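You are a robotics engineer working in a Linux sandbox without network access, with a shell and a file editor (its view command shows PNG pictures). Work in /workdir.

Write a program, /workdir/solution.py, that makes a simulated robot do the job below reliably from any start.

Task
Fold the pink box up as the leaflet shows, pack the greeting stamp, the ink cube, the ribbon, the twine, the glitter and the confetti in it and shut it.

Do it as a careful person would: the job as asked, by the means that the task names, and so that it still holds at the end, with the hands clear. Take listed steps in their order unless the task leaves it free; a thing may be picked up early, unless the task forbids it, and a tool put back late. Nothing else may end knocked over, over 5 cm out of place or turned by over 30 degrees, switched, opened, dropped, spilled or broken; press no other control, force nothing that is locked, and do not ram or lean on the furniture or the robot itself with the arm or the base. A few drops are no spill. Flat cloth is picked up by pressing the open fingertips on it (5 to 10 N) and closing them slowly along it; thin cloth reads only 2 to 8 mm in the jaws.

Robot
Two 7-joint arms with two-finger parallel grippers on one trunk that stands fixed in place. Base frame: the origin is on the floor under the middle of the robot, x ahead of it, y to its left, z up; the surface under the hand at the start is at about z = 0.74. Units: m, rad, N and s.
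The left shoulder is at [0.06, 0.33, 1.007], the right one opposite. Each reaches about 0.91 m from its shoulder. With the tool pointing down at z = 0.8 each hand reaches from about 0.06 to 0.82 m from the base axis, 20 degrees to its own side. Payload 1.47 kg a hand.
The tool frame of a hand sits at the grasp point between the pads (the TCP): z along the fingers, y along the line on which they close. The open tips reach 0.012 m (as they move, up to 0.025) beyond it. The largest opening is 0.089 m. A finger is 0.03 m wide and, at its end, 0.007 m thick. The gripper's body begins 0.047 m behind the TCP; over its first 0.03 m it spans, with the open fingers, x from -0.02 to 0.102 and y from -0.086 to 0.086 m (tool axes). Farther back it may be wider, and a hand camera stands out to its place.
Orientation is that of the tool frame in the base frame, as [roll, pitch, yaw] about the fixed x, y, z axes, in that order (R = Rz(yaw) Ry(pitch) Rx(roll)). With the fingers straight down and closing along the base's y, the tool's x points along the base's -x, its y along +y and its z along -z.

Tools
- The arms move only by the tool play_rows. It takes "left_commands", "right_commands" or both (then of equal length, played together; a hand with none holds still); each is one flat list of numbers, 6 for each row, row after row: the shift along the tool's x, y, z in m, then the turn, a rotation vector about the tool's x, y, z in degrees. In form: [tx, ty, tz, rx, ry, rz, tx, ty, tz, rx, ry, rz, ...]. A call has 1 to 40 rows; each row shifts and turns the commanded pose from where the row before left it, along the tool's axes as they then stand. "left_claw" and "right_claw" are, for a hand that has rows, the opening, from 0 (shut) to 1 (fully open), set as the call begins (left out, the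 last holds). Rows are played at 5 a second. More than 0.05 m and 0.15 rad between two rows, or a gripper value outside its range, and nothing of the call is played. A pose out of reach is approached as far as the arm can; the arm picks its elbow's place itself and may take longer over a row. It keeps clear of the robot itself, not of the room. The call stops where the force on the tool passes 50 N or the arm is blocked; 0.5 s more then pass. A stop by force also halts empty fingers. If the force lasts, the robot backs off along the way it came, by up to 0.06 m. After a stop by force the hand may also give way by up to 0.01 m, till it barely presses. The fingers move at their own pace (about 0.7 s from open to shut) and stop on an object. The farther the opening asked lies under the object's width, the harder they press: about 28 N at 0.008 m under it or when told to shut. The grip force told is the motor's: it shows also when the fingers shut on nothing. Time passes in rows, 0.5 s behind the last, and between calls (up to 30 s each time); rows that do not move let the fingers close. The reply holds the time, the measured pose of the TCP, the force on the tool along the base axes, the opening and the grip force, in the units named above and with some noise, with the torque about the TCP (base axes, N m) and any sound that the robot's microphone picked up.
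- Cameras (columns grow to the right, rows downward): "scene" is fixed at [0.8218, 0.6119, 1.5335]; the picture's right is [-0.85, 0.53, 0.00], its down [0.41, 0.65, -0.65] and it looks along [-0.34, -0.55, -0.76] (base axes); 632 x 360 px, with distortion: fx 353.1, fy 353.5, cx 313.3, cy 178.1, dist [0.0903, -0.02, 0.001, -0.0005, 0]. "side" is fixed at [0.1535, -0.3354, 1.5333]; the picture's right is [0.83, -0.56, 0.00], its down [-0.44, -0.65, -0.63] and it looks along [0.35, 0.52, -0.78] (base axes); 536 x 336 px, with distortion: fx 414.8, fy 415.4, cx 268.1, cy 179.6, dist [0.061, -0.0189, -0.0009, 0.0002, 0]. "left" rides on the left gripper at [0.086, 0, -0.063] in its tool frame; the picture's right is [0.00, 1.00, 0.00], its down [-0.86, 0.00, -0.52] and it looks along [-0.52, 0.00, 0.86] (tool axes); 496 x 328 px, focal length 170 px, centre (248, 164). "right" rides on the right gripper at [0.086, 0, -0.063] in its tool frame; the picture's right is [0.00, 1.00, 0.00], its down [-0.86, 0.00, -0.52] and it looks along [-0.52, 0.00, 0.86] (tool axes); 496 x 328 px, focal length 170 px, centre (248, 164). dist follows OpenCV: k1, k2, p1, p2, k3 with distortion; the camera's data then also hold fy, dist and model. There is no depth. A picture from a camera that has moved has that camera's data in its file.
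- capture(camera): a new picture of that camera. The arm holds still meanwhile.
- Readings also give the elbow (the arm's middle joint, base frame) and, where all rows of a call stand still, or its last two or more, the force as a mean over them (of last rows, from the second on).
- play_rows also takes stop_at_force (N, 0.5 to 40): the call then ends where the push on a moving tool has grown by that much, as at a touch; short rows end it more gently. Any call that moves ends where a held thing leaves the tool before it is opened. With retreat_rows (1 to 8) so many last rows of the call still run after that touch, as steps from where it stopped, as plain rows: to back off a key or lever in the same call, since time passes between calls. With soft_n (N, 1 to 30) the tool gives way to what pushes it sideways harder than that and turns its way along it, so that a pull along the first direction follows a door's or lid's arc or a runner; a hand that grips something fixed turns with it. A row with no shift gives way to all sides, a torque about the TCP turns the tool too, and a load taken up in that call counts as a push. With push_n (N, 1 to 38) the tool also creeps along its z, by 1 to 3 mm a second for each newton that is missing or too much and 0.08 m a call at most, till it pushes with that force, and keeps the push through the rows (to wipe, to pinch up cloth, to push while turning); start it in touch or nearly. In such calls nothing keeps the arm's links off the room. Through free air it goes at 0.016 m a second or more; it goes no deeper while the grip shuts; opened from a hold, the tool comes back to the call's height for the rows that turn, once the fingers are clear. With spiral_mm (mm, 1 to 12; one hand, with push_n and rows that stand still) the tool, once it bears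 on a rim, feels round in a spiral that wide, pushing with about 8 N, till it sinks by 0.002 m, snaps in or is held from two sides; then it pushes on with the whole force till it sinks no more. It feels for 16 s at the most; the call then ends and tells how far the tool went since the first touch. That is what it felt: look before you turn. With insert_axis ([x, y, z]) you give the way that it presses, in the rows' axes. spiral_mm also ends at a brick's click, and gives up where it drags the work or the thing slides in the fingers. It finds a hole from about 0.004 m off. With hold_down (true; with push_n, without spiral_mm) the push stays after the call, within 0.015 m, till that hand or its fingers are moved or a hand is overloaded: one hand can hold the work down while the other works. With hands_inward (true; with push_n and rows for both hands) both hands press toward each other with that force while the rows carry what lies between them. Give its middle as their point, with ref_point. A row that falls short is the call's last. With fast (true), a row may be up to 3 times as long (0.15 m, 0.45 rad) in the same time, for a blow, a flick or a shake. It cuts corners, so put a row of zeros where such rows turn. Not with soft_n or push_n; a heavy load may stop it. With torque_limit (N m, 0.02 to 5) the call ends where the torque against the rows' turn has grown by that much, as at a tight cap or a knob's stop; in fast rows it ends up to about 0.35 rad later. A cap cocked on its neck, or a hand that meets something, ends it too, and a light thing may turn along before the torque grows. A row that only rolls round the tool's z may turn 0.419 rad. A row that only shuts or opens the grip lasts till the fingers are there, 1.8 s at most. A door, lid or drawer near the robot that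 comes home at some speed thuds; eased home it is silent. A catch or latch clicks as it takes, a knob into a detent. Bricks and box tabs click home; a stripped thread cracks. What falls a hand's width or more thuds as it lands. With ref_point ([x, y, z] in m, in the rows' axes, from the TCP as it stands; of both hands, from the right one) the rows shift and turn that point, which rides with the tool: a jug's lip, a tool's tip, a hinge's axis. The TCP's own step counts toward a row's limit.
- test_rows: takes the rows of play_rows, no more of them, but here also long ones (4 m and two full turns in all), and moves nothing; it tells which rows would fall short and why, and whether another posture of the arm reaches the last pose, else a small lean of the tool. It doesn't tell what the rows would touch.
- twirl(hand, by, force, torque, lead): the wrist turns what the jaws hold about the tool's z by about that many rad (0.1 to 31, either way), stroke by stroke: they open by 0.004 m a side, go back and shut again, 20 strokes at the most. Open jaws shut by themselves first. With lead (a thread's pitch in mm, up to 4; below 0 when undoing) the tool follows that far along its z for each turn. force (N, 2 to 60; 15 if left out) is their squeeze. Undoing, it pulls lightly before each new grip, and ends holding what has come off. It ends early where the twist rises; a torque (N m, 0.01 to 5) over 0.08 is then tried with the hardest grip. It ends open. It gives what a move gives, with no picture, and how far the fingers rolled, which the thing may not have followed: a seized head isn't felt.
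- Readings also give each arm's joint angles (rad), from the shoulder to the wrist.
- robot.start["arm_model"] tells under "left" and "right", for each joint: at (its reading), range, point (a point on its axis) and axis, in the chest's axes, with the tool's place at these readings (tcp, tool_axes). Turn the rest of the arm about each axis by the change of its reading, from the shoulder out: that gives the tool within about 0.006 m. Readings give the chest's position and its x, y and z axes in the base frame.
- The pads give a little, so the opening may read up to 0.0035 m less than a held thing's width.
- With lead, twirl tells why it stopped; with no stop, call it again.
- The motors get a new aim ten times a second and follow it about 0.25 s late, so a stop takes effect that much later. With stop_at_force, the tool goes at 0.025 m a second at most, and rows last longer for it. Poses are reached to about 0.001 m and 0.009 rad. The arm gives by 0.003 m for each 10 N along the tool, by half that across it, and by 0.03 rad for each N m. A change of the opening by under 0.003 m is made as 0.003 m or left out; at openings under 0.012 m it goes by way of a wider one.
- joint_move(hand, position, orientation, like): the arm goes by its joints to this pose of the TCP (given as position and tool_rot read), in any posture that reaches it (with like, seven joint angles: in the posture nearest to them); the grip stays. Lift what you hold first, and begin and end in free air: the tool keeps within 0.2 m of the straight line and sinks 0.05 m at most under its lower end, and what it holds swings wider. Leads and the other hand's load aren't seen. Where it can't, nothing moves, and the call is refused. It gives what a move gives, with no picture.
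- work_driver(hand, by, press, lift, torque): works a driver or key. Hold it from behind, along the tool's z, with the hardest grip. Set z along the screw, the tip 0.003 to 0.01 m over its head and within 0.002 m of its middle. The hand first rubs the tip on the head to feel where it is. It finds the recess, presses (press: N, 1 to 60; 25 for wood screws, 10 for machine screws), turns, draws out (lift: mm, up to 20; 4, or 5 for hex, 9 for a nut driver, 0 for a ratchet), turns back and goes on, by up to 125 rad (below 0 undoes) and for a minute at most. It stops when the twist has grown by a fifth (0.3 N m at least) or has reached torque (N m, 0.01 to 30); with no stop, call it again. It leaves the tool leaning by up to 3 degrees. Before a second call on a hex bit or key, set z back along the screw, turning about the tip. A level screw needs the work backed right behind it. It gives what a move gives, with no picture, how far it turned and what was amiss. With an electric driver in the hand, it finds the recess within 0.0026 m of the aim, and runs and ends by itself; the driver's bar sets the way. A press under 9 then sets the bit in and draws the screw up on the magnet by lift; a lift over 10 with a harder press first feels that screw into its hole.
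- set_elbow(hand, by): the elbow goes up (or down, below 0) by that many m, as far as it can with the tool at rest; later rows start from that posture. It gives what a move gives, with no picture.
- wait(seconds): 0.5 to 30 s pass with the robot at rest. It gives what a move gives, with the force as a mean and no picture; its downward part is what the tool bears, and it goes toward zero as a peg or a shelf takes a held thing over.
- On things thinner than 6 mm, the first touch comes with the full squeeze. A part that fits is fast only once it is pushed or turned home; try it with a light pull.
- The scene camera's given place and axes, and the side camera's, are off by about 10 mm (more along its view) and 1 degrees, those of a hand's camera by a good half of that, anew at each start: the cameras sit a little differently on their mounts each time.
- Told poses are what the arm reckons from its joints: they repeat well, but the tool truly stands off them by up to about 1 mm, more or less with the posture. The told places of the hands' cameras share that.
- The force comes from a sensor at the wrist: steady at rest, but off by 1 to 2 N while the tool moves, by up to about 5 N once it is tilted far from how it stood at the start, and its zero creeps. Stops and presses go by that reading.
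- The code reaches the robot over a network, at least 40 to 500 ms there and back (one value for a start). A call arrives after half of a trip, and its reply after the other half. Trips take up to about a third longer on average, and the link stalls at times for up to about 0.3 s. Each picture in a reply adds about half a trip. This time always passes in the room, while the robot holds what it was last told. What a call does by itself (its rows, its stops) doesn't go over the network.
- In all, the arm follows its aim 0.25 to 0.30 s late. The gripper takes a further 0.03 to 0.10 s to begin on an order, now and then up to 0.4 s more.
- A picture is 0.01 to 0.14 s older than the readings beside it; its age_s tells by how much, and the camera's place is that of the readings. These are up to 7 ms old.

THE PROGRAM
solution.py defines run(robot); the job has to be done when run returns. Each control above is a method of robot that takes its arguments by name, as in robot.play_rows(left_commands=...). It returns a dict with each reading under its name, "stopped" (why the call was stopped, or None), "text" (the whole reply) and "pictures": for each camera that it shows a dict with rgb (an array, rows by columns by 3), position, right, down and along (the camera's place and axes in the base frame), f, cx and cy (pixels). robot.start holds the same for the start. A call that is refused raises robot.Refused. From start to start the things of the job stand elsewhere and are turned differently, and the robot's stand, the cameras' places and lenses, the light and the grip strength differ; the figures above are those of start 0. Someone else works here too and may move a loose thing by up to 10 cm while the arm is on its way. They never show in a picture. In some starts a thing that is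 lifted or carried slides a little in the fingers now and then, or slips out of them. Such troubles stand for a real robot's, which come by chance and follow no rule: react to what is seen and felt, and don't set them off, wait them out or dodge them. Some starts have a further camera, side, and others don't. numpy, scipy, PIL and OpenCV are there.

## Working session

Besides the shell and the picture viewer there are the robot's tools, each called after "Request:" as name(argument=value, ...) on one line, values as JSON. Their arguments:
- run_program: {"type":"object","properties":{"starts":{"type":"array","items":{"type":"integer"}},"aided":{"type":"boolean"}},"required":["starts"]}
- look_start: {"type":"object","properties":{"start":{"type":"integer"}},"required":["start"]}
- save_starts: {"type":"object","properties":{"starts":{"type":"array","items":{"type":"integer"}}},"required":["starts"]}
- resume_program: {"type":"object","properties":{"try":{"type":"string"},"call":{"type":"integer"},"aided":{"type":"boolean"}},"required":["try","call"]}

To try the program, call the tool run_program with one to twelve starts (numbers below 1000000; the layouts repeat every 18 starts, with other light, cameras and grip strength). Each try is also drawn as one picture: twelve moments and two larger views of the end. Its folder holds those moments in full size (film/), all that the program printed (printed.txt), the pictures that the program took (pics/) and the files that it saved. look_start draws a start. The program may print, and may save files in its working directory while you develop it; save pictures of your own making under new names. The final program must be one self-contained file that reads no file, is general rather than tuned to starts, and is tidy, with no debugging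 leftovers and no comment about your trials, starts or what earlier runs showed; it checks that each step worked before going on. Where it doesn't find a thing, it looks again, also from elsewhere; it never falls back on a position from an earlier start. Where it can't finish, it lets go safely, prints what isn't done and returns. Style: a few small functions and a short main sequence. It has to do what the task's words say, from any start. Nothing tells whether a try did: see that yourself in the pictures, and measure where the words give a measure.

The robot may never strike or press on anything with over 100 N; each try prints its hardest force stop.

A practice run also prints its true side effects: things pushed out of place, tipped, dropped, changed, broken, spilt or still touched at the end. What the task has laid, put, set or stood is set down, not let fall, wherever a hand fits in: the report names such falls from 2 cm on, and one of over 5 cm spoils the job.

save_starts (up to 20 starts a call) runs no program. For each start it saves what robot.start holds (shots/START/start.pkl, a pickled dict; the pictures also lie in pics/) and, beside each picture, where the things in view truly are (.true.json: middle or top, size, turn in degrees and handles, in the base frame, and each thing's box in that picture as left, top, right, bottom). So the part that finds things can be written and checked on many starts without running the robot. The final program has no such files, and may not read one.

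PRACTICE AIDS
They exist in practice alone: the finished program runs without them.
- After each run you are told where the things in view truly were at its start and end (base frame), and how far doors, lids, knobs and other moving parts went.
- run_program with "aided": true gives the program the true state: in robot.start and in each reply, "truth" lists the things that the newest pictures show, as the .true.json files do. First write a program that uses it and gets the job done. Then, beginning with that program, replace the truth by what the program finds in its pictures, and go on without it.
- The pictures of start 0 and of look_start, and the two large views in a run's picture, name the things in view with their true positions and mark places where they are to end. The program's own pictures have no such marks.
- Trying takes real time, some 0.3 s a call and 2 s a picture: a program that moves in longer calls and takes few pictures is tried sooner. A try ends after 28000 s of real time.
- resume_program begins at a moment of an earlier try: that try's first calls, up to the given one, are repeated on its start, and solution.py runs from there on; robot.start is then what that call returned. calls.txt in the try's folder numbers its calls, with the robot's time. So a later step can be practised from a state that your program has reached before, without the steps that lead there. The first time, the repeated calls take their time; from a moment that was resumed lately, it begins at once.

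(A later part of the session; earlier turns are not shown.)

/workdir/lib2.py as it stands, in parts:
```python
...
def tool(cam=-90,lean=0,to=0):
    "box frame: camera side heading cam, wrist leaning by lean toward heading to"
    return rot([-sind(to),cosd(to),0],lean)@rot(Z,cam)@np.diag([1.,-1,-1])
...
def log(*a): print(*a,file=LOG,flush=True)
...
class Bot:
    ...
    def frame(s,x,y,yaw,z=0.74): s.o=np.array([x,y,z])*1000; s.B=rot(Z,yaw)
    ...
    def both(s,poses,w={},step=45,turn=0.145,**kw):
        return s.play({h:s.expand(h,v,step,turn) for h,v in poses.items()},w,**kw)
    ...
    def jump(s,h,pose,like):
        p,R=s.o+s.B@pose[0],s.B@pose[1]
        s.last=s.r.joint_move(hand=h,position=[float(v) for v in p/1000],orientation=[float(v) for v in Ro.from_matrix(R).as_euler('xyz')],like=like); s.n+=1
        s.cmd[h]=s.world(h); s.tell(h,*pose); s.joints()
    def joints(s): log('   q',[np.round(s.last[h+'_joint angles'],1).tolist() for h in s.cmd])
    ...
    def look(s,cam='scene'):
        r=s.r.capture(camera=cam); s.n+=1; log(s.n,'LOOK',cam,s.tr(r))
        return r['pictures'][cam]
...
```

```bash
cd /workdir; for r in 024 025 026 027 028 029 030 031 032 034; do echo == $r; awk '/^def run/{p=1; buf=""} p{buf=buf"\n"$0} END{print buf}' runs/${r}_start22/solution.py; done; for r in 024 026 027 028; do echo == $r; cat runs/${r}_start22/log.txt | cut -c1-150 | sed -E "s/ (fw=(89|90)|[lr]s=(8[89]|90)|[lr][fb]e=(8[89]|9[012]))//g"; done
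```

```text
== 024

def run(robot):
    b=Bot(robot,70)
    try:
        b.refit(); h='right'; x=15
        T=lambda lam: rot(X,lam)@tool(0,2,0)
        def C(y,z,lam):
            R=T(lam); return at(np.array([x,y,z])+7*rot(X,lam)@Y,R)
        b.go(h,C(-44,12,-4),step=4,turn=0.06)
        b.go(h,C(-45,5,-12),step=3,turn=0.06)
        b.go(h,C(-48,1,-16),step=3,turn=0.06); b.look(h)
        for y in (-52,-56,-60,-64,-68):
            b.go(h,C(y,2,-18),step=2)
        b.look(h)
        b.rel(h,[0,15,5],n=3); b.rel(h,[0,0,80],n=2); b.look(h)
    except Abort: log('ABORT')
== 025

def run(robot):
    b=Bot(robot,73)
    try:
        b.refit(); h='right'
        b.rel(h,[0,0,-6],n=2); R=b.aim(h)[1]
        b.rel(h,[0,0,0],n=3,push_n=25,hold_down=True,insert_axis=[float(v) for v in R.T@-Z])
        h='left'; b.cmd[h]=b.world(h)
        b.rel(h,[0,0,3],n=2,w=30); b.rel(h,[0,0,70],n=2); b.refit()
        R=tool(180,8,180); P=lambda y,z,W: at([-81,y,z],R,W,-Y,15)
        b.go(h,P(-73,80,46),w=46)
        b.go(h,[P(-73,14,46),P(-73,8,46)]); b.go(h,P(-73,-2,46),stop_at_force=2,step=1.5)
        z=b.pose(h)[0][2]-P(-73,0,46)[0][2]+0.3; log('z',z)
        b.go(h,[P(-68.1,z,27)]*2,w=27); b.look(h)
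        b.go(h,[P(-68.1,z,22)]*2,w=22)
        unhold(b,'right'); b.look('right')
        b.go(h,[P(-68.1,z,9.6)]*4,w=0); b.look(h); b.look('right')
        b.rel(h,[0,0,0],n=2,w=30); b.rel(h,[0,0,80],n=2); b.look(h)
    except Abort: log('ABORT')
== 026

def run(robot):
    b=Bot(robot,83)
    try:
        b.refit(); h='left'
        log(b.last.get('left_finger_force'))
        for w in (17,12,7,3,0):
            b.rel(h,[0,-0.5,0],n=3,w=w); log('grip',b.last['left_finger_force'])
        b.look(h)
    except Abort: log('ABORT')
== 027

def run(robot):
    b=Bot(robot,88)
    try:
        b.refit(); h='left'
        b.look('right')
        b.rel(h,[0,2,0],n=3,w=14); log(b.last['text'])
        b.rel(h,[0,2,0],n=3,w=20); b.look('right')
        b.rel(h,[0,0,0],n=3,w=40); b.look('right')
    except Abort: log('ABORT')
== 028

def run(robot):
    b=Bot(robot,93)
    try:
        b.refit(); h='left'
        R=tool(180,8,180); P=lambda z: at([-81,-59,z],R,0,None,15)
        b.rel(h,[0,0,62],n=2); b.go(h,[P(62),P(58)],w=0)
        b.go(h,P(40),stop_at_force=3,step=1.5)
        for k in range(5): b.rel(h,[0,0,-2.5],n=2); 
        b.look('right')
        b.rel(h,[0,0,25],n=2); dwell(b,3); b.look('right')
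    except Abort: log('ABORT')
== 029

def run(robot):
    b=Bot(robot,103)
    try:
        b.refit()
        b.go('left',at([-170,-60,170],tool(180,8,180)))
        unhold(b,'right'); b.go('right',at([160,-60,170],tool(0)))
        b.jump('left',at([-100,-63,150],tool(0,25,180)),[-0.3,-0.3,0.2,2.2,0.1,1.1,-1.6])
        stand_up(b,0,-65)
    except Abort: log('ABORT')
== 030

def run(robot):
    b=Bot(robot,119)
    try:
        if b.mock: b.refit()
        else: refit_lid(b)
        b.go('left',[at([-130,150,200],tool(90,10,180))],w=0)
        b.go('right',[at([190,-40,200],tool(45)),at([190,170,170],tool(90))],w=0); b.joints()
        hold2(b,'left',(-45,192),tool(180,16,180)); b.joints()
        if not b.mock: refit_lid(b)
        hem_flat(b,'right',(97.5,195),X,37.5,tool(90,2,180),12); b.joints()
        b.look('scene')
    except Abort: log('ABORT')
== 031

def run(robot):
    b=Bot(robot,135)
    try:
        b.frame(.3925,.1865,-87)
        b.cmd['left']=b.world('left'); b.rel('left',[0,0,25],n=2); b.cmd['left']=b.world('left'); b.rel('left',[-30,0,70],n=2)
        b.both({'left':at([-142,195,100],tool(90,2,0)),'right':[at([120,170,120],tool(180,10,0)),at([60,170,100],tool(270,28,0))]})
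        hold2(b,'right',(15,170),tool(270,28,0)); b.joints()
        if not b.mock: refit_lid(b)
        hem_flat(b,'left',(-97.5,195),-X,37.5,tool(90,2,0),12,155); b.joints()
        b.go('left',at([-60,290,100],tool(180,8,180)))
        hem_flat(b,'left',(-22,236.6),Y,38.4,rot(X,2)@tool(180,8,180),15,178,np.array([-25,0,0])); b.joints()
        b.look('scene')
    except Abort: log('ABORT')
== 032

def run(robot):
    b=Bot(robot,152)
    try:
        b.frame(.3925,.1855,-87)
        hem_flat(b,'left',(-22,236.6),Y,38.4,rot(X,2)@tool(180,8,180),15,178,np.array([-20,0,0])); b.joints()
        b.look('scene')
    except Abort: log('ABORT')
== 034

def run(robot):
    b=Bot(robot,152)
    try:
        b.frame(.3925,.1855,-87)
        hem_flat(b,'left',(-22,236.6),Y,38.4,rot(X,2)@tool(180,8,180),15,108,np.array([-20,0,0])); b.joints()
        b.cmd['right']=b.world('right'); b.rel('right',[0,0,25],n=2); b.cmd['right']=b.world('right'); b.rel('right',[30,0,80],n=2)
        b.both({'left':[at([-100,200,200],tool(90,10,180))],'right':[at([170,120,170],tool(270,10,0)),at([190,-60,170],tool(270))]})
        lower(b)
        b.go('left',[at([-100,-20,200],tool(45)),at([0,200,220],tool(90))])
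        close(b)
    except Abort: log('ABORT')
== 024
71 R 15,-35,13 e0,2,1 F-0,6,9 w0 [0 0 1|-88 ] iw=59 wt=98  
72 R 16,-34,6 e1,4,3 F-1,8,10 w0 [0 0 1|-88 ] iw=60 wt=98  
73 R 16,-35,4 e1,6,5 F0,10,13 w0 [-0 -1 1|-88 ] iw=61 wt=97  
74 LOOK right [-0 -1 1|-88 ] iw=61 wt=97
75 R 16,-38,4 e1,7,4 F-3,12,10 w0 [1 -2 1|-89 ] iw=62 wt=97  
76 R 16,-39,4 e1,9,4 F-3,15,10 w0 [1 -4 1|-89 ] iw=62 wt=97  
77 R 16,-42,4 e1,11,4 F-3,17,9 w0 [2 -6 1|-90 ] iw=62 wt=96  
78 R 16,-45,4 e1,12,4 F-5,19,8 w0 [3 -8 1|-91 ] iw=63 wt=96  
79 R 15,-48,4 e1,13,4 F-5,20,8 w0 [3 -11 1|-92 ] iw=64 wt=96  
80 LOOK right [3 -11 1|-92 ] iw=64 wt=95
81 R 15,-49,4 e0,-2,-1 F1,2,8 w0 [3 -11 1|-92 ] iw=64 wt=95  
82 R 16,-52,77 e1,-5,-7 F-0,0,1 w0 [2 -6 1|-90 ] fw=50 iw=36 lfe=87 rfe=74 rs=74 wt=57  
83 LOOK right [2 -6 1|-90 ] fw=50 iw=36 lfe=87 rfe=74 rs=74 wt=57
== 026
10.1
84 L -66,-58,5  F-1,-3,9 w22 [0 0 1|-88 ] iw=80 wt=84  
grip 15.8
85 L -66,-60,5 e-0,-3,0 F1,-5,9 w16 [0 0 1|-88 ] iw=98 wt=73  
grip 16.7
86 L -66,-63,5 e-0,-4,-0 F0,-9,8 w11 [0 0 1|-88 ] iw=108 wt=70  
grip 14.8
87 L -66,-64,5 e-1,-5,-0 F-0,-8,8 w9 [-1 0 1|-88 ] iw=108 wt=72  
grip 20.2
88 L -66,-64,5 e-1,-4,-0 F-0,-8,8 w9 [-1 0 1|-88 ] iw=108 wt=72  
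grip 20.1
89 LOOK left [-1 0 1|-88 ] iw=108 wt=72
== 027
89 LOOK right [0 0 1|-88 ] iw=108 wt=72
90 L -65,-61,4  F0,-7,7 w14 [0 0 1|-88 ] iw=103 wt=76  
time_s: 179.0
left_position: [0.3997, 0.2575, 0.769]
left_tool_rot: [-3.137, 0.138, 1.602]
left_force: [-6.6, -0.5, 7.3]
left_torque: [0.12, -0.01, -0.07]
left_grip_width: 0.0136
left_finger_force: 4.9
left_joint angles: [-0.845, 0.822, 1.278, 2.257, 2.164, -0.812, -0.469]
left_elbow: [0.2471, 0.465, 1.1949]
right_position: [0.435, 0.1733, 0.7664]
right_tool_rot: [2.878, 0.03, -1.534]
right_force: [4.3, -3.8, 25.3]
right_still pressing with: 25
right_torque: [-0.42, 0.04, 0.05]
right_grip_width: 0.0
right_finger_force: 22.4
right_joint angles: [0.864, 0.909, -0.009, 1.255, 0.241, 1.15, 2.271]
right_elbow: [0.2311, -0.13, 1.1451]
left joints allow a turn about the tool's z of: [2.793, -0.349]
chest position: [-0.0005, -0.0003, 1.0069]
chest axes: [[1.0, 0.0, 0.0005], [0.0, 1.0, 0.0003], [-0.0005, -0.0003, 1.0]]
91 L -65,-59,4  F1,-6,6 w21 [0 0 1|-88 ] iw=102 wt=77  
92 LOOK right [0 0 1|-88 ] iw=102 wt=77
93 L -65,-59,6  F-0,0,-0 w40 [0 0 1|-88 ] iw=102 wt=77  
94 LOOK right [0 0 1|-88 ] iw=102 wt=77
== 028
94 L -66,-56,66 e-1,3,-2 F0,-0,-0 w40 [0 0 1|-88 ] iw=102 wt=77  
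95 L -68,-57,58 e-2,2,-3 F0,0,0 w0 [0 0 1|-88 ] iw=102 wt=78  
96 L -67,-55,52 e-1,4,10 F-1,1,-0 w0 [0 0 1|-88 ] iw=101 wt=78 STOP 
97 L -67,-55,51  F1,3,3 w0 [0 0 1|-88 ] iw=101 wt=78  
98 L -67,-54,49 e-0,1,3 F-0,4,5 w0 [0 0 1|-88 ] iw=98 wt=80  heard: click, click
99 L -67,-53,46 e-0,1,2 F0,6,4 w0 [-0 -1 1|-88 ] iw=98 wt=80  
100 L -67,-54,43 e-0,1,2 F0,4,2 w0 [-0 -1 1|-88 ] iw=98 wt=80  
101 L -68,-54,43 e-0,1,4 F-0,3,9 w0 [-0 -1 1|-88 ] iw=98 wt=80  
102 LOOK right [-0 -1 1|-88 ] iw=98 wt=80
103 L -68,-56,65  F0,0,0 w0 [-1 -2 1|-88 ] iw=98 wt=80  
104 wait [-1 -2 1|-88 ] iw=98 wt=80
105 LOOK right [-1 -2 1|-88 ] iw=98 wt=80
```

View /workdir/v/t0.png

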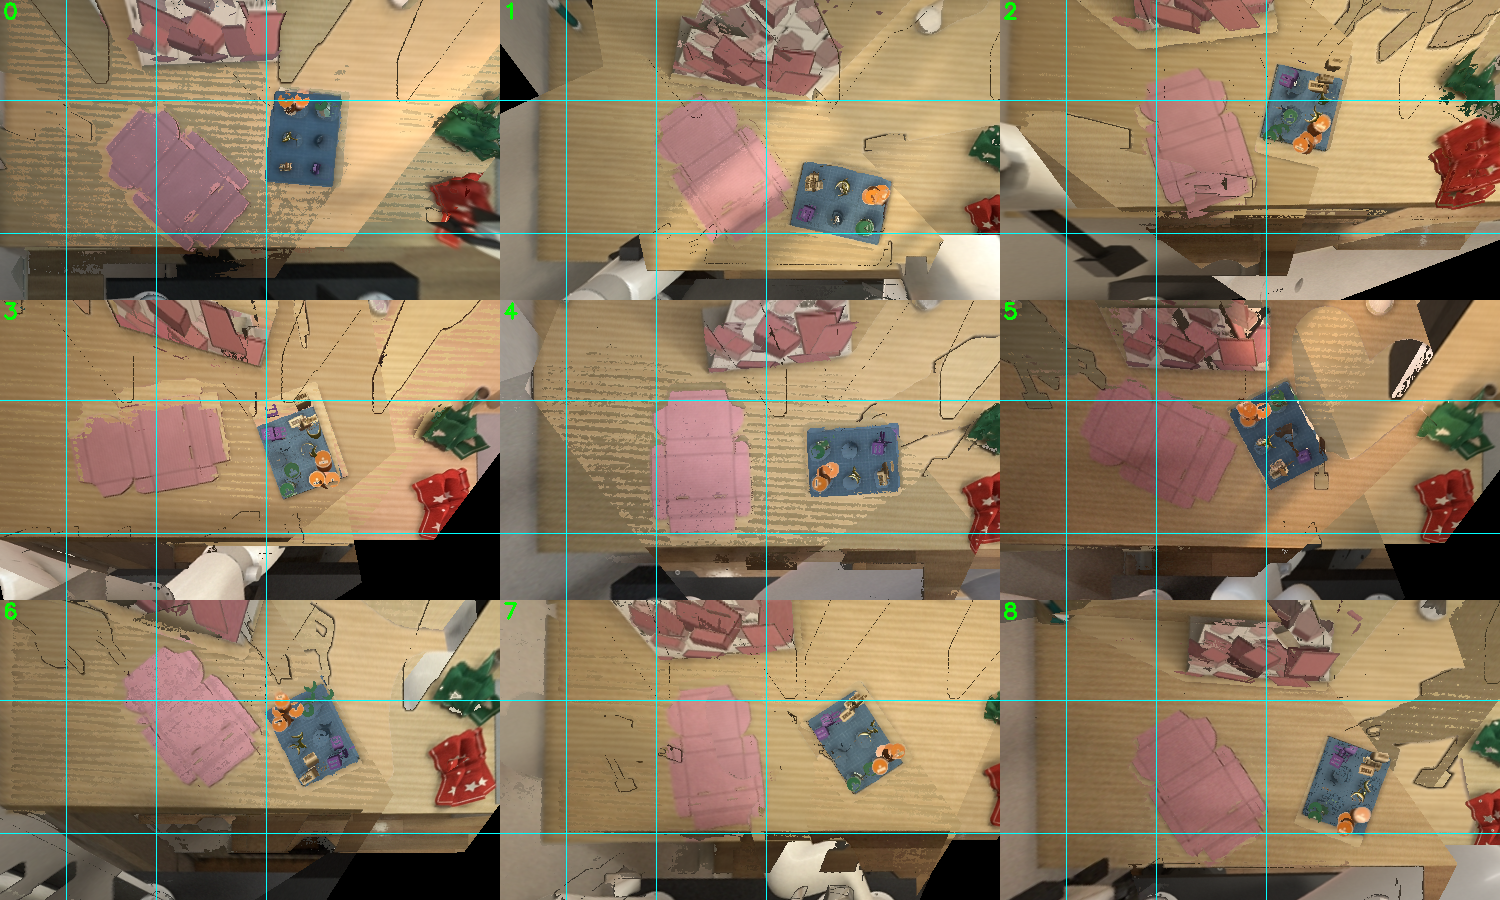

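View /workdir/v/t1.png

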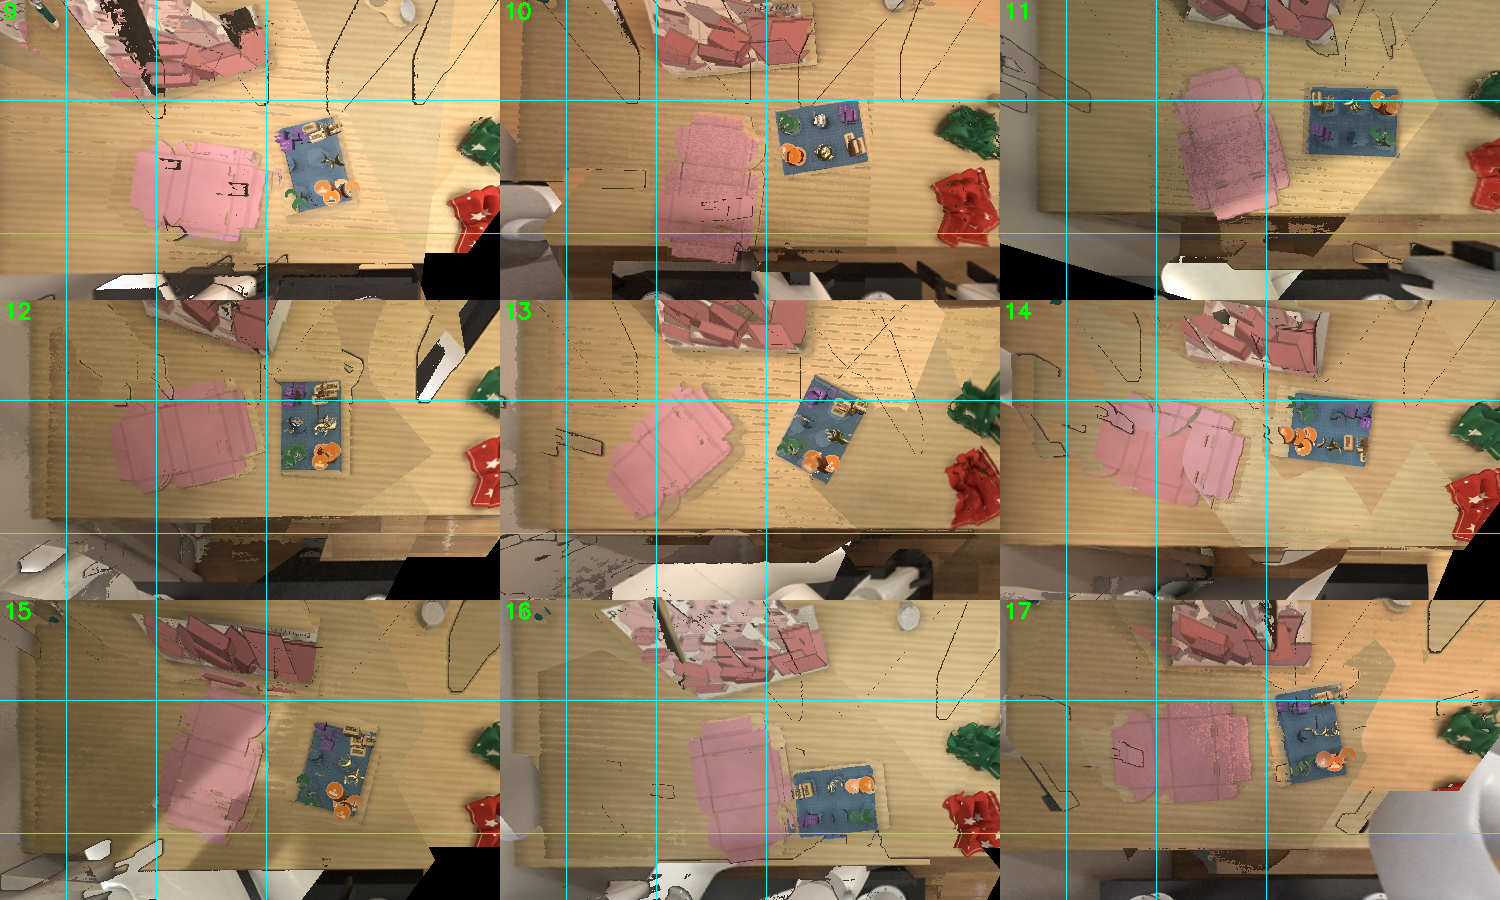

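```bash
cd /workdir; cat > t1.py <<'E'
import json,pickle,glob,numpy as np
from mock import *
np.set_printoptions(precision=3,suppress=True,linewidth=200)
names=set()
for i in range(18):
    T={}
    for f in glob.glob(f'shots/{i}/pics/*.true.json'):
        for t in json.load(open(f))['things']: T[t['name']]=t
    names|=set(T); pb=T['project board']; a=np.radians(pb['yaw']); R=np.array([[np.cos(a),-np.sin(a)],[np.sin(a),np.cos(a)]])
    C=np.array([[1,1],[1,-1],[-1,-1],[-1,1]])*np.array(pb['size'][:2])/2@R.T+pb['centre'][:2]
    k=np.argsort(-C[:,1])[:2]
    its=[t for n,t in T.items() if not n.startswith('pink') and n!='project board' and 'goal' not in n]
    d=[np.hypot(t['centre'][0]-.06,t['centre'][1]+.33) for t in its]
    s=pickle.load(open(f'shots/{i}/start.pkl','rb'))
    print(i,'board left corners',C[k].round(3).tolist(),'maxreach %.3f'%max(d),len(its),list(s['pictures']),np.round(s['left_position'],2),np.round(s['right_position'],2))
print(names)
for n in ('greeting stamp','ink cube','ribbon','twine','glitter','confetti','project board'): print(T[n])
m=s['arm_model']['right']; print(np.array(m['point']),np.array(m['axis']),m['tcp'],m['at'],m['range'],sep='\n')
E
python3 t1.py
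```

```text
0 board left corners [[0.453, -0.006], [0.722, -0.029]] maxreach 0.660 6 ['scene', 'right', 'left', 'side'] [0.41 0.21 1.08] [ 0.49 -0.21  0.98]Traceback (most recent call last):
  File "/workdir/t1.py", line 9, in <module>
    names|=set(T); pb=T['project board']; a=np.radians(pb['yaw']); R=np.array([[np.cos(a),-np.sin(a)],[np.sin(a),np.cos(a)]])
                      ~^^^^^^^^^^^^^^^^^
KeyError: 'project board'
```

```bash
cd /workdir; python3 - <<'E'
import cv2,glob,numpy as np
fs=sorted(glob.glob('runs/036_start22/pics/*.png')); print(fs[-8:])
ims=[cv2.resize(cv2.imread(f),(632,400)) for f in [fs[-1],fs[-2]]+sorted(glob.glob('runs/034_start22/pics/*scene.png'))[-2:]]
cv2.imwrite('v/a.png',np.vstack([np.hstack(ims[:2]),np.hstack(ims[2:])]))
E
```

```text
['runs/036_start22/pics/240_right.png', 'runs/036_start22/pics/242_right.png', 'runs/036_start22/pics/246_right.png', 'runs/036_start22/pics/254_right.png', 'runs/036_start22/pics/255_scene.png']
```

View /workdir/v/a.png

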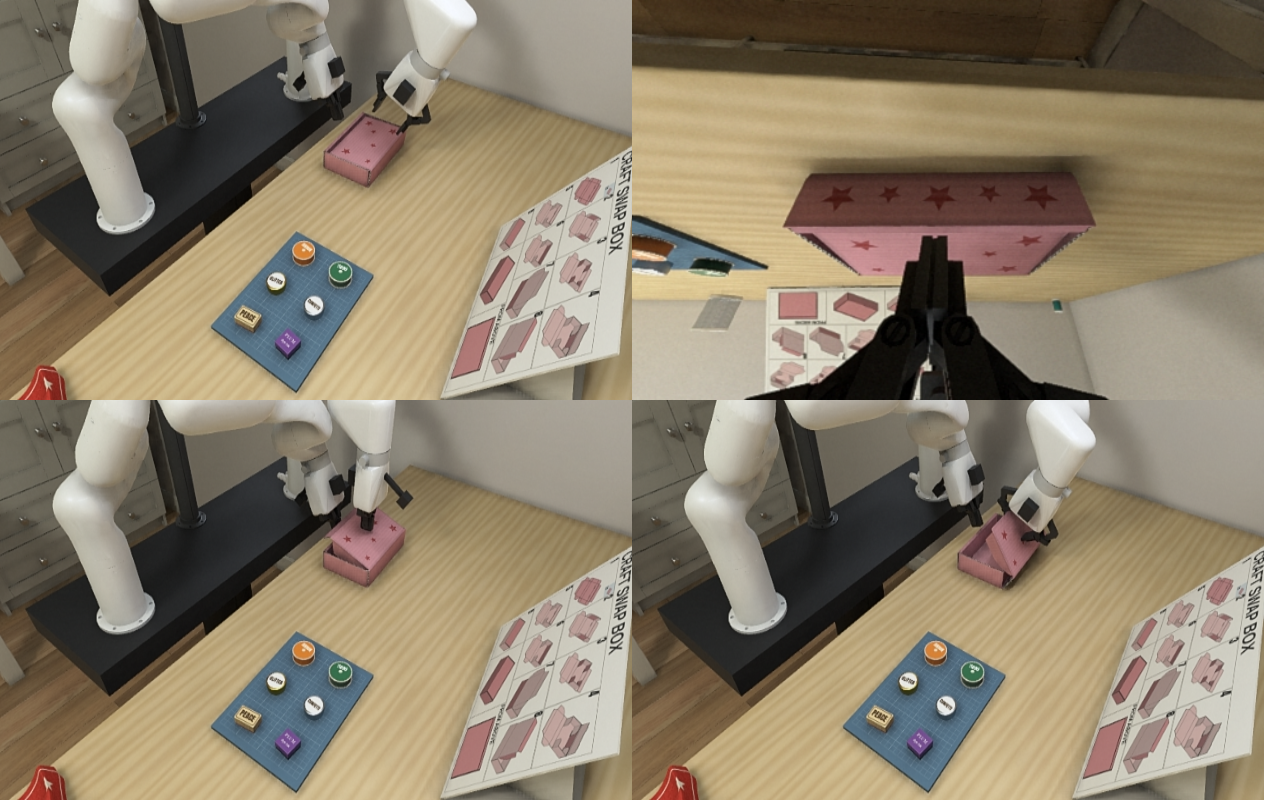

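```bash
cd /workdir; sed -i "s/names|=set(T); pb=T\['project board'\];/names|=set(T); pb=T.get('project board',dict(yaw=0,size=[0,0],centre=[0,0]));/" t1.py; sed -i "s/for n in ('greeting stamp'.*/for n in ('greeting stamp','ink cube','ribbon','twine','glitter','confetti','project board'): print(T.get(n))/" t1.py; python3 t1.py
```

```text
0 board left corners [[0.453, -0.006], [0.722, -0.029]] maxreach 0.660 6 ['scene', 'right', 'left', 'side'] [0.41 0.21 1.08] [ 0.49 -0.21  0.98]
1 board left corners [[0.0, 0.0], [0.0, 0.0]] maxreach 0.443 6 ['scene', 'right', 'left', 'side'] [0.46 0.03 0.99] [ 0.47 -0.44  1.05]
2 board left corners [[0.0, 0.0], [0.0, 0.0]] maxreach 0.741 6 ['scene', 'right', 'left', 'side'] [0.44 0.13 1.02] [ 0.42 -0.2   1.03]
3 board left corners [[0.618, 0.041], [0.364, -0.051]] maxreach 0.610 6 ['scene', 'right', 'left', 'side'] [0.43 0.16 1.05] [ 0.44 -0.14  1.01]
4 board left corners [[0.615, -0.123], [0.415, -0.133]] maxreach 0.528 6 ['scene', 'right', 'left', 'side'] [0.39 0.05 1.07] [ 0.37 -0.28  1.08]
5 board left corners [[0.0, 0.0], [0.0, 0.0]] maxreach 0.700 6 ['scene', 'right', 'left', 'side'] [0.57 0.35 1.02] [ 0.43 -0.16  1.02]
6 board left corners [[0.0, 0.0], [0.0, 0.0]] maxreach 0.652 6 ['scene', 'right', 'left', 'side'] [0.48 0.23 0.98] [ 0.41 -0.22  1.02]
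7 board left corners [[0.0, 0.0], [0.0, 0.0]] maxreach 0.627 6 ['scene', 'right', 'left', 'side'] [0.45 0.09 1.02] [ 0.45 -0.29  1.04]
8 board left corners [[0.345, -0.09], [0.597, -0.187]] maxreach 0.483 6 ['scene', 'right', 'left', 'side'] [0.46 0.02 1.06] [ 0.44 -0.39  1.07]
9 board left corners [[0.61, -0.03], [0.347, -0.091]] maxreach 0.565 6 ['scene', 'right', 'left', 'side'] [0.38 0.09 1.08] [ 0.41 -0.22  1.03]
10 board left corners [[0.0, 0.0], [0.0, 0.0]] maxreach 0.624 6 ['scene', 'right', 'left', 'side'] [0.44 0.14 1.03] [ 0.42 -0.2   1.05]
11 board left corners [[0.0, 0.0], [0.0, 0.0]] maxreach 0.635 7 ['scene', 'right', 'left', 'side'] [0.39 0.03 1.08] [ 0.48 -0.43  1.08]
12 board left corners [[0.0, 0.0], [0.0, 0.0]] maxreach 0.694 6 ['scene', 'right', 'left', 'side'] [0.52 0.2  0.98] [ 0.41 -0.22  1.08]
13 board left corners [[0.0, 0.0], [0.0, 0.0]] maxreach 0.665 7 ['scene', 'right', 'left', 'side'] [0.43 0.16 1.04] [ 0.35 -0.61  0.99]
14 board left corners [[0.523, -0.049], [0.722, -0.07]] maxreach 0.642 6 ['scene', 'right', 'left', 'side'] [0.45 0.11 1.04] [ 0.42 -0.2   1.04]
15 board left corners [[0.0, 0.0], [0.0, 0.0]] maxreach 0.537 6 ['scene', 'right', 'left', 'side'] [0.46 0.06 1.01] [ 0.43 -0.32  1.06]
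16 board left corners [[0.475, -0.056], [0.276, -0.073]] maxreach 0.428 6 ['scene', 'right', 'left', 'side'] [0.39 0.04 1.08] [ 0.42 -0.33  1.04]
17 board left corners [[0.711, -0.023], [0.445, -0.07]] maxreach 0.657 6 ['scene', 'right', 'left', 'side'] [0.44 0.14 1.05] [ 0.58 -0.23  0.99]
{'glitter', 'pink box front wall', 'napkin', 'pink box inner wall', 'pink box right back ear', 'pink box wall top', 'project board', 'pink box right side', 'pink box lid flap', 'pink box', 'confetti', 'pink box left back ear', 'pink box left side', 'pink box left lid wing', 'twine', 'ribbon', 'pink box right front ear', 'ink cube', 'greeting stamp', 'pink box lid', 'pink box left front ear', 'pink box back wall', 'pink box inside', 'pink box right lid wing'}
{'name': 'greeting stamp', 'centre': [0.691, -0.173, 0.757], 'size': [0.044, 0.028, 0.019], 'yaw': 106.0, 'tilt': 0, 'foot_top_z': [0.748, 0.767], 'box': [120, 198, 143, 212]}
{'name': 'ink cube', 'centre': [0.67, -0.086, 0.757], 'size': [0.034, 0.034, 0.019], 'yaw': 92.0, 'tilt': 0, 'foot_top_z': [0.748, 0.767], 'box': [153, 192, 171, 206]}
{'name': 'ribbon', 'centre': [0.516, -0.205, 0.757], 'size': [0.048, 0.048, 0.019], 'yaw': 91.0, 'tilt': 0, 'foot_top_z': [0.748, 0.767], 'box': [73, 135, 105, 159]}
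{'name': 'twine', 'centre': [0.5, -0.114, 0.757], 'size': [0.048, 0.048, 0.019], 'yaw': 110.0, 'tilt': 0, 'foot_top_z': [0.748, 0.767], 'box': [113, 128, 142, 152]}
{'name': 'glitter', 'centre': [0.605, -0.192, 0.757], 'size': [0.04, 0.04, 0.018], 'yaw': 107.0, 'tilt': 0, 'foot_top_z': [0.748, 0.766], 'box': [101, 171, 123, 188]}
{'name': 'confetti', 'centre': [0.589, -0.101, 0.757], 'size': [0.04, 0.04, 0.018], 'yaw': 94.0, 'tilt': 0, 'foot_top_z': [0.748, 0.766], 'box': [136, 165, 157, 182]}
{'name': 'project board', 'centre': [0.595, -0.145, 0.744], 'size': [0.2, 0.27, 0.008], 'yaw': 100.0, 'tilt': 0, 'foot_top_z': [0.74, 0.748], 'box': [56, 112, 190, 216]}
[[ 0.06  -0.33   0.   ]
 [ 0.06  -0.33   0.   ]
 [ 0.175 -0.482  0.223]
 [ 0.218 -0.452  0.22 ]
 [ 0.524 -0.28   0.234]
 [ 0.524 -0.28   0.234]
 [ 0.584 -0.234  0.137]]
[[ 0.     0.     1.   ]
 [ 0.797  0.604  0.   ]
 [ 0.392 -0.517  0.761]
 [-0.396  0.652  0.647]
 [ 0.785  0.606 -0.13 ]
 [-0.611  0.791 -0.001]
 [-0.001 -0.001 -1.   ]]
[0.5841, -0.2341, -0.013]
[-0.92258, 0.70616, 1.49278, 1.67587, -0.71157, 1.44164, -2.48413]
[[-3.05433, 3.05433], [-2.02458, 2.05949], [-3.05433, 3.05433], [-0.05236, 3.15905], [-3.05433, 3.05433], [-1.65806, 3.10669], [-3.05433, 3.05433]]
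```

```bash
cd /workdir; python3 tab.py | tail -15 | cut -c1-170; cat > m.py <<'E'
def run(robot):
    b=Bot(robot); b.frame(0,0,0)
    try:
        b.jump('left',(np.array([400,300,380.]),tool(200)),[-0.5,-0.3,0.5,2.0,0.1,1.3,-2.7])
        b.jump('right',(np.array([400,-50,360.]),tool(180)),[0.2,0.2,0.6,1.9,-0.2,1.2,-2.4])
        b.look('left'); b.look('right'); b.look('scene')
        P=lambda x,y,z,*t:(np.array([x,y,z],float),tool(*t))
        b.both({'left':P(450,220,260,270),'right':P(500,-150,260,90)}); b.look('left'); b.look('right'); b.joints()
        b.both({'left':P(550,320,280,360),'right':P(520,0,280,0)}); b.look('left'); b.look('right'); b.joints()
        b.both({'left':P(500,400,330,80),'right':P(480,60,220,-80)}); b.look('left'); b.look('right'); b.joints()
    except Abort: log('ABORT')
E
cat lib2.py m.py > solution.py; python3 mock.py 4
```

```text
{'pink box left side', 'pink box left front ear', 'pink box front wall', 'pink box right front ear', 'pink box left back ear', 'twine', 'pink box inner wall', 'pink box b
pink box front wall 16 [  -0.   -90.3    0.     0.2  -66.7    0.  -999.1   -0.1    0.     0.     0.     0. ] 5.964384515165931 [90.0, 0.0]
pink box wall top 15 [  -0.1 -117.2    0.     0.1 -113.8    0.  -999.3   -0.1    0.     0.     0.     0. ] 5.9445809780357655 [90.0, 0.0]
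pink box back wall 16 [  0.1  90.4   0.    0.3  66.6   0.  999.1   0.7   0.    0.    0.    0. ] 6.906455318701998 [90.0, 0.0]
pink box inner wall 13 [   0.  -143.8    0.    -0.2 -120.4    0.  -999.    -0.1    0.    -0.1 -158.5    0. ] 5.856455824910693 [90.0, 0.0]
pink box right side 11 [ 125.2   -0.2    0.   101.8   -0.5    0.     0.1 -999.     0.     0.     0.     0. ] 5.844142825452012 [90.0, 0.0]
pink box left side 15 [-125.2    0.1    0.  -101.3    0.1    0.    -0.1  998.6    0.     0.     0.     0. ] 6.994819067352632 [90.0, 0.0]
pink box right front ear 10 [  125.1   -92.5     0.    125.8   -63.3     0.  -1000.     -0.7     0.    120.9  -115.2     0. ] 4.98123364203435 [90.0, 0.0]
pink box right back ear 8 [125.2  89.4   0.  125.7  63.1   0.  999.7   1.2   0.  121.1 109.6   0. ] 6.616750188312395 [90.0, 0.0]
pink box left front ear 9 [-124.8  -92.3    0.  -125.8  -63.1    0.  -999.3   -0.1    0.  -115.5 -115.     0. ] 5.356804762052633 [90.0, 0.0]
pink box left back ear 9 [-124.7   89.9    0.  -125.3   63.6    0.   997.4   -4.7    0.  -114.8  110.4    0. ] 7.269326438015934 [90.0, 0.0]
pink box lid 4 [  0.7 175.2   0.    0.3 113.6   0.  999.3  -1.3   0.    0.    0.    0. ] 7.8920526526443116 [90.0, 0.0]
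pink box left lid wing 4 [-113.5  178.6    0.   -96.   175.8    0.     8.7  998.7    0.  -126.8  189.5    0. ] 8.915041749591579 [90.0, 0.0]
pink box right lid wing 3 [ 115.8  177.6    0.    98.3  174.9    0.    -5.9 -997.4    0.   129.5  188.4    0. ] 5.364943580302703 [90.0, 0.0]
pink box lid flap 1 [  -2.4  255.8    0.    -2.1  236.6    0.  1001.2   10.8    0.    -2.7  268.     0. ] 0.0 [90.0, 0.0]
   joint_move left [-0.4 -0.5  0.3  2.   0.2  1.6 -2.9] err 0
   joint_move right [ 0.1 -0.1  0.5  1.8  0.1  1.5 -2.5] err 0
sim time 16.649999999999977 calls 14
```

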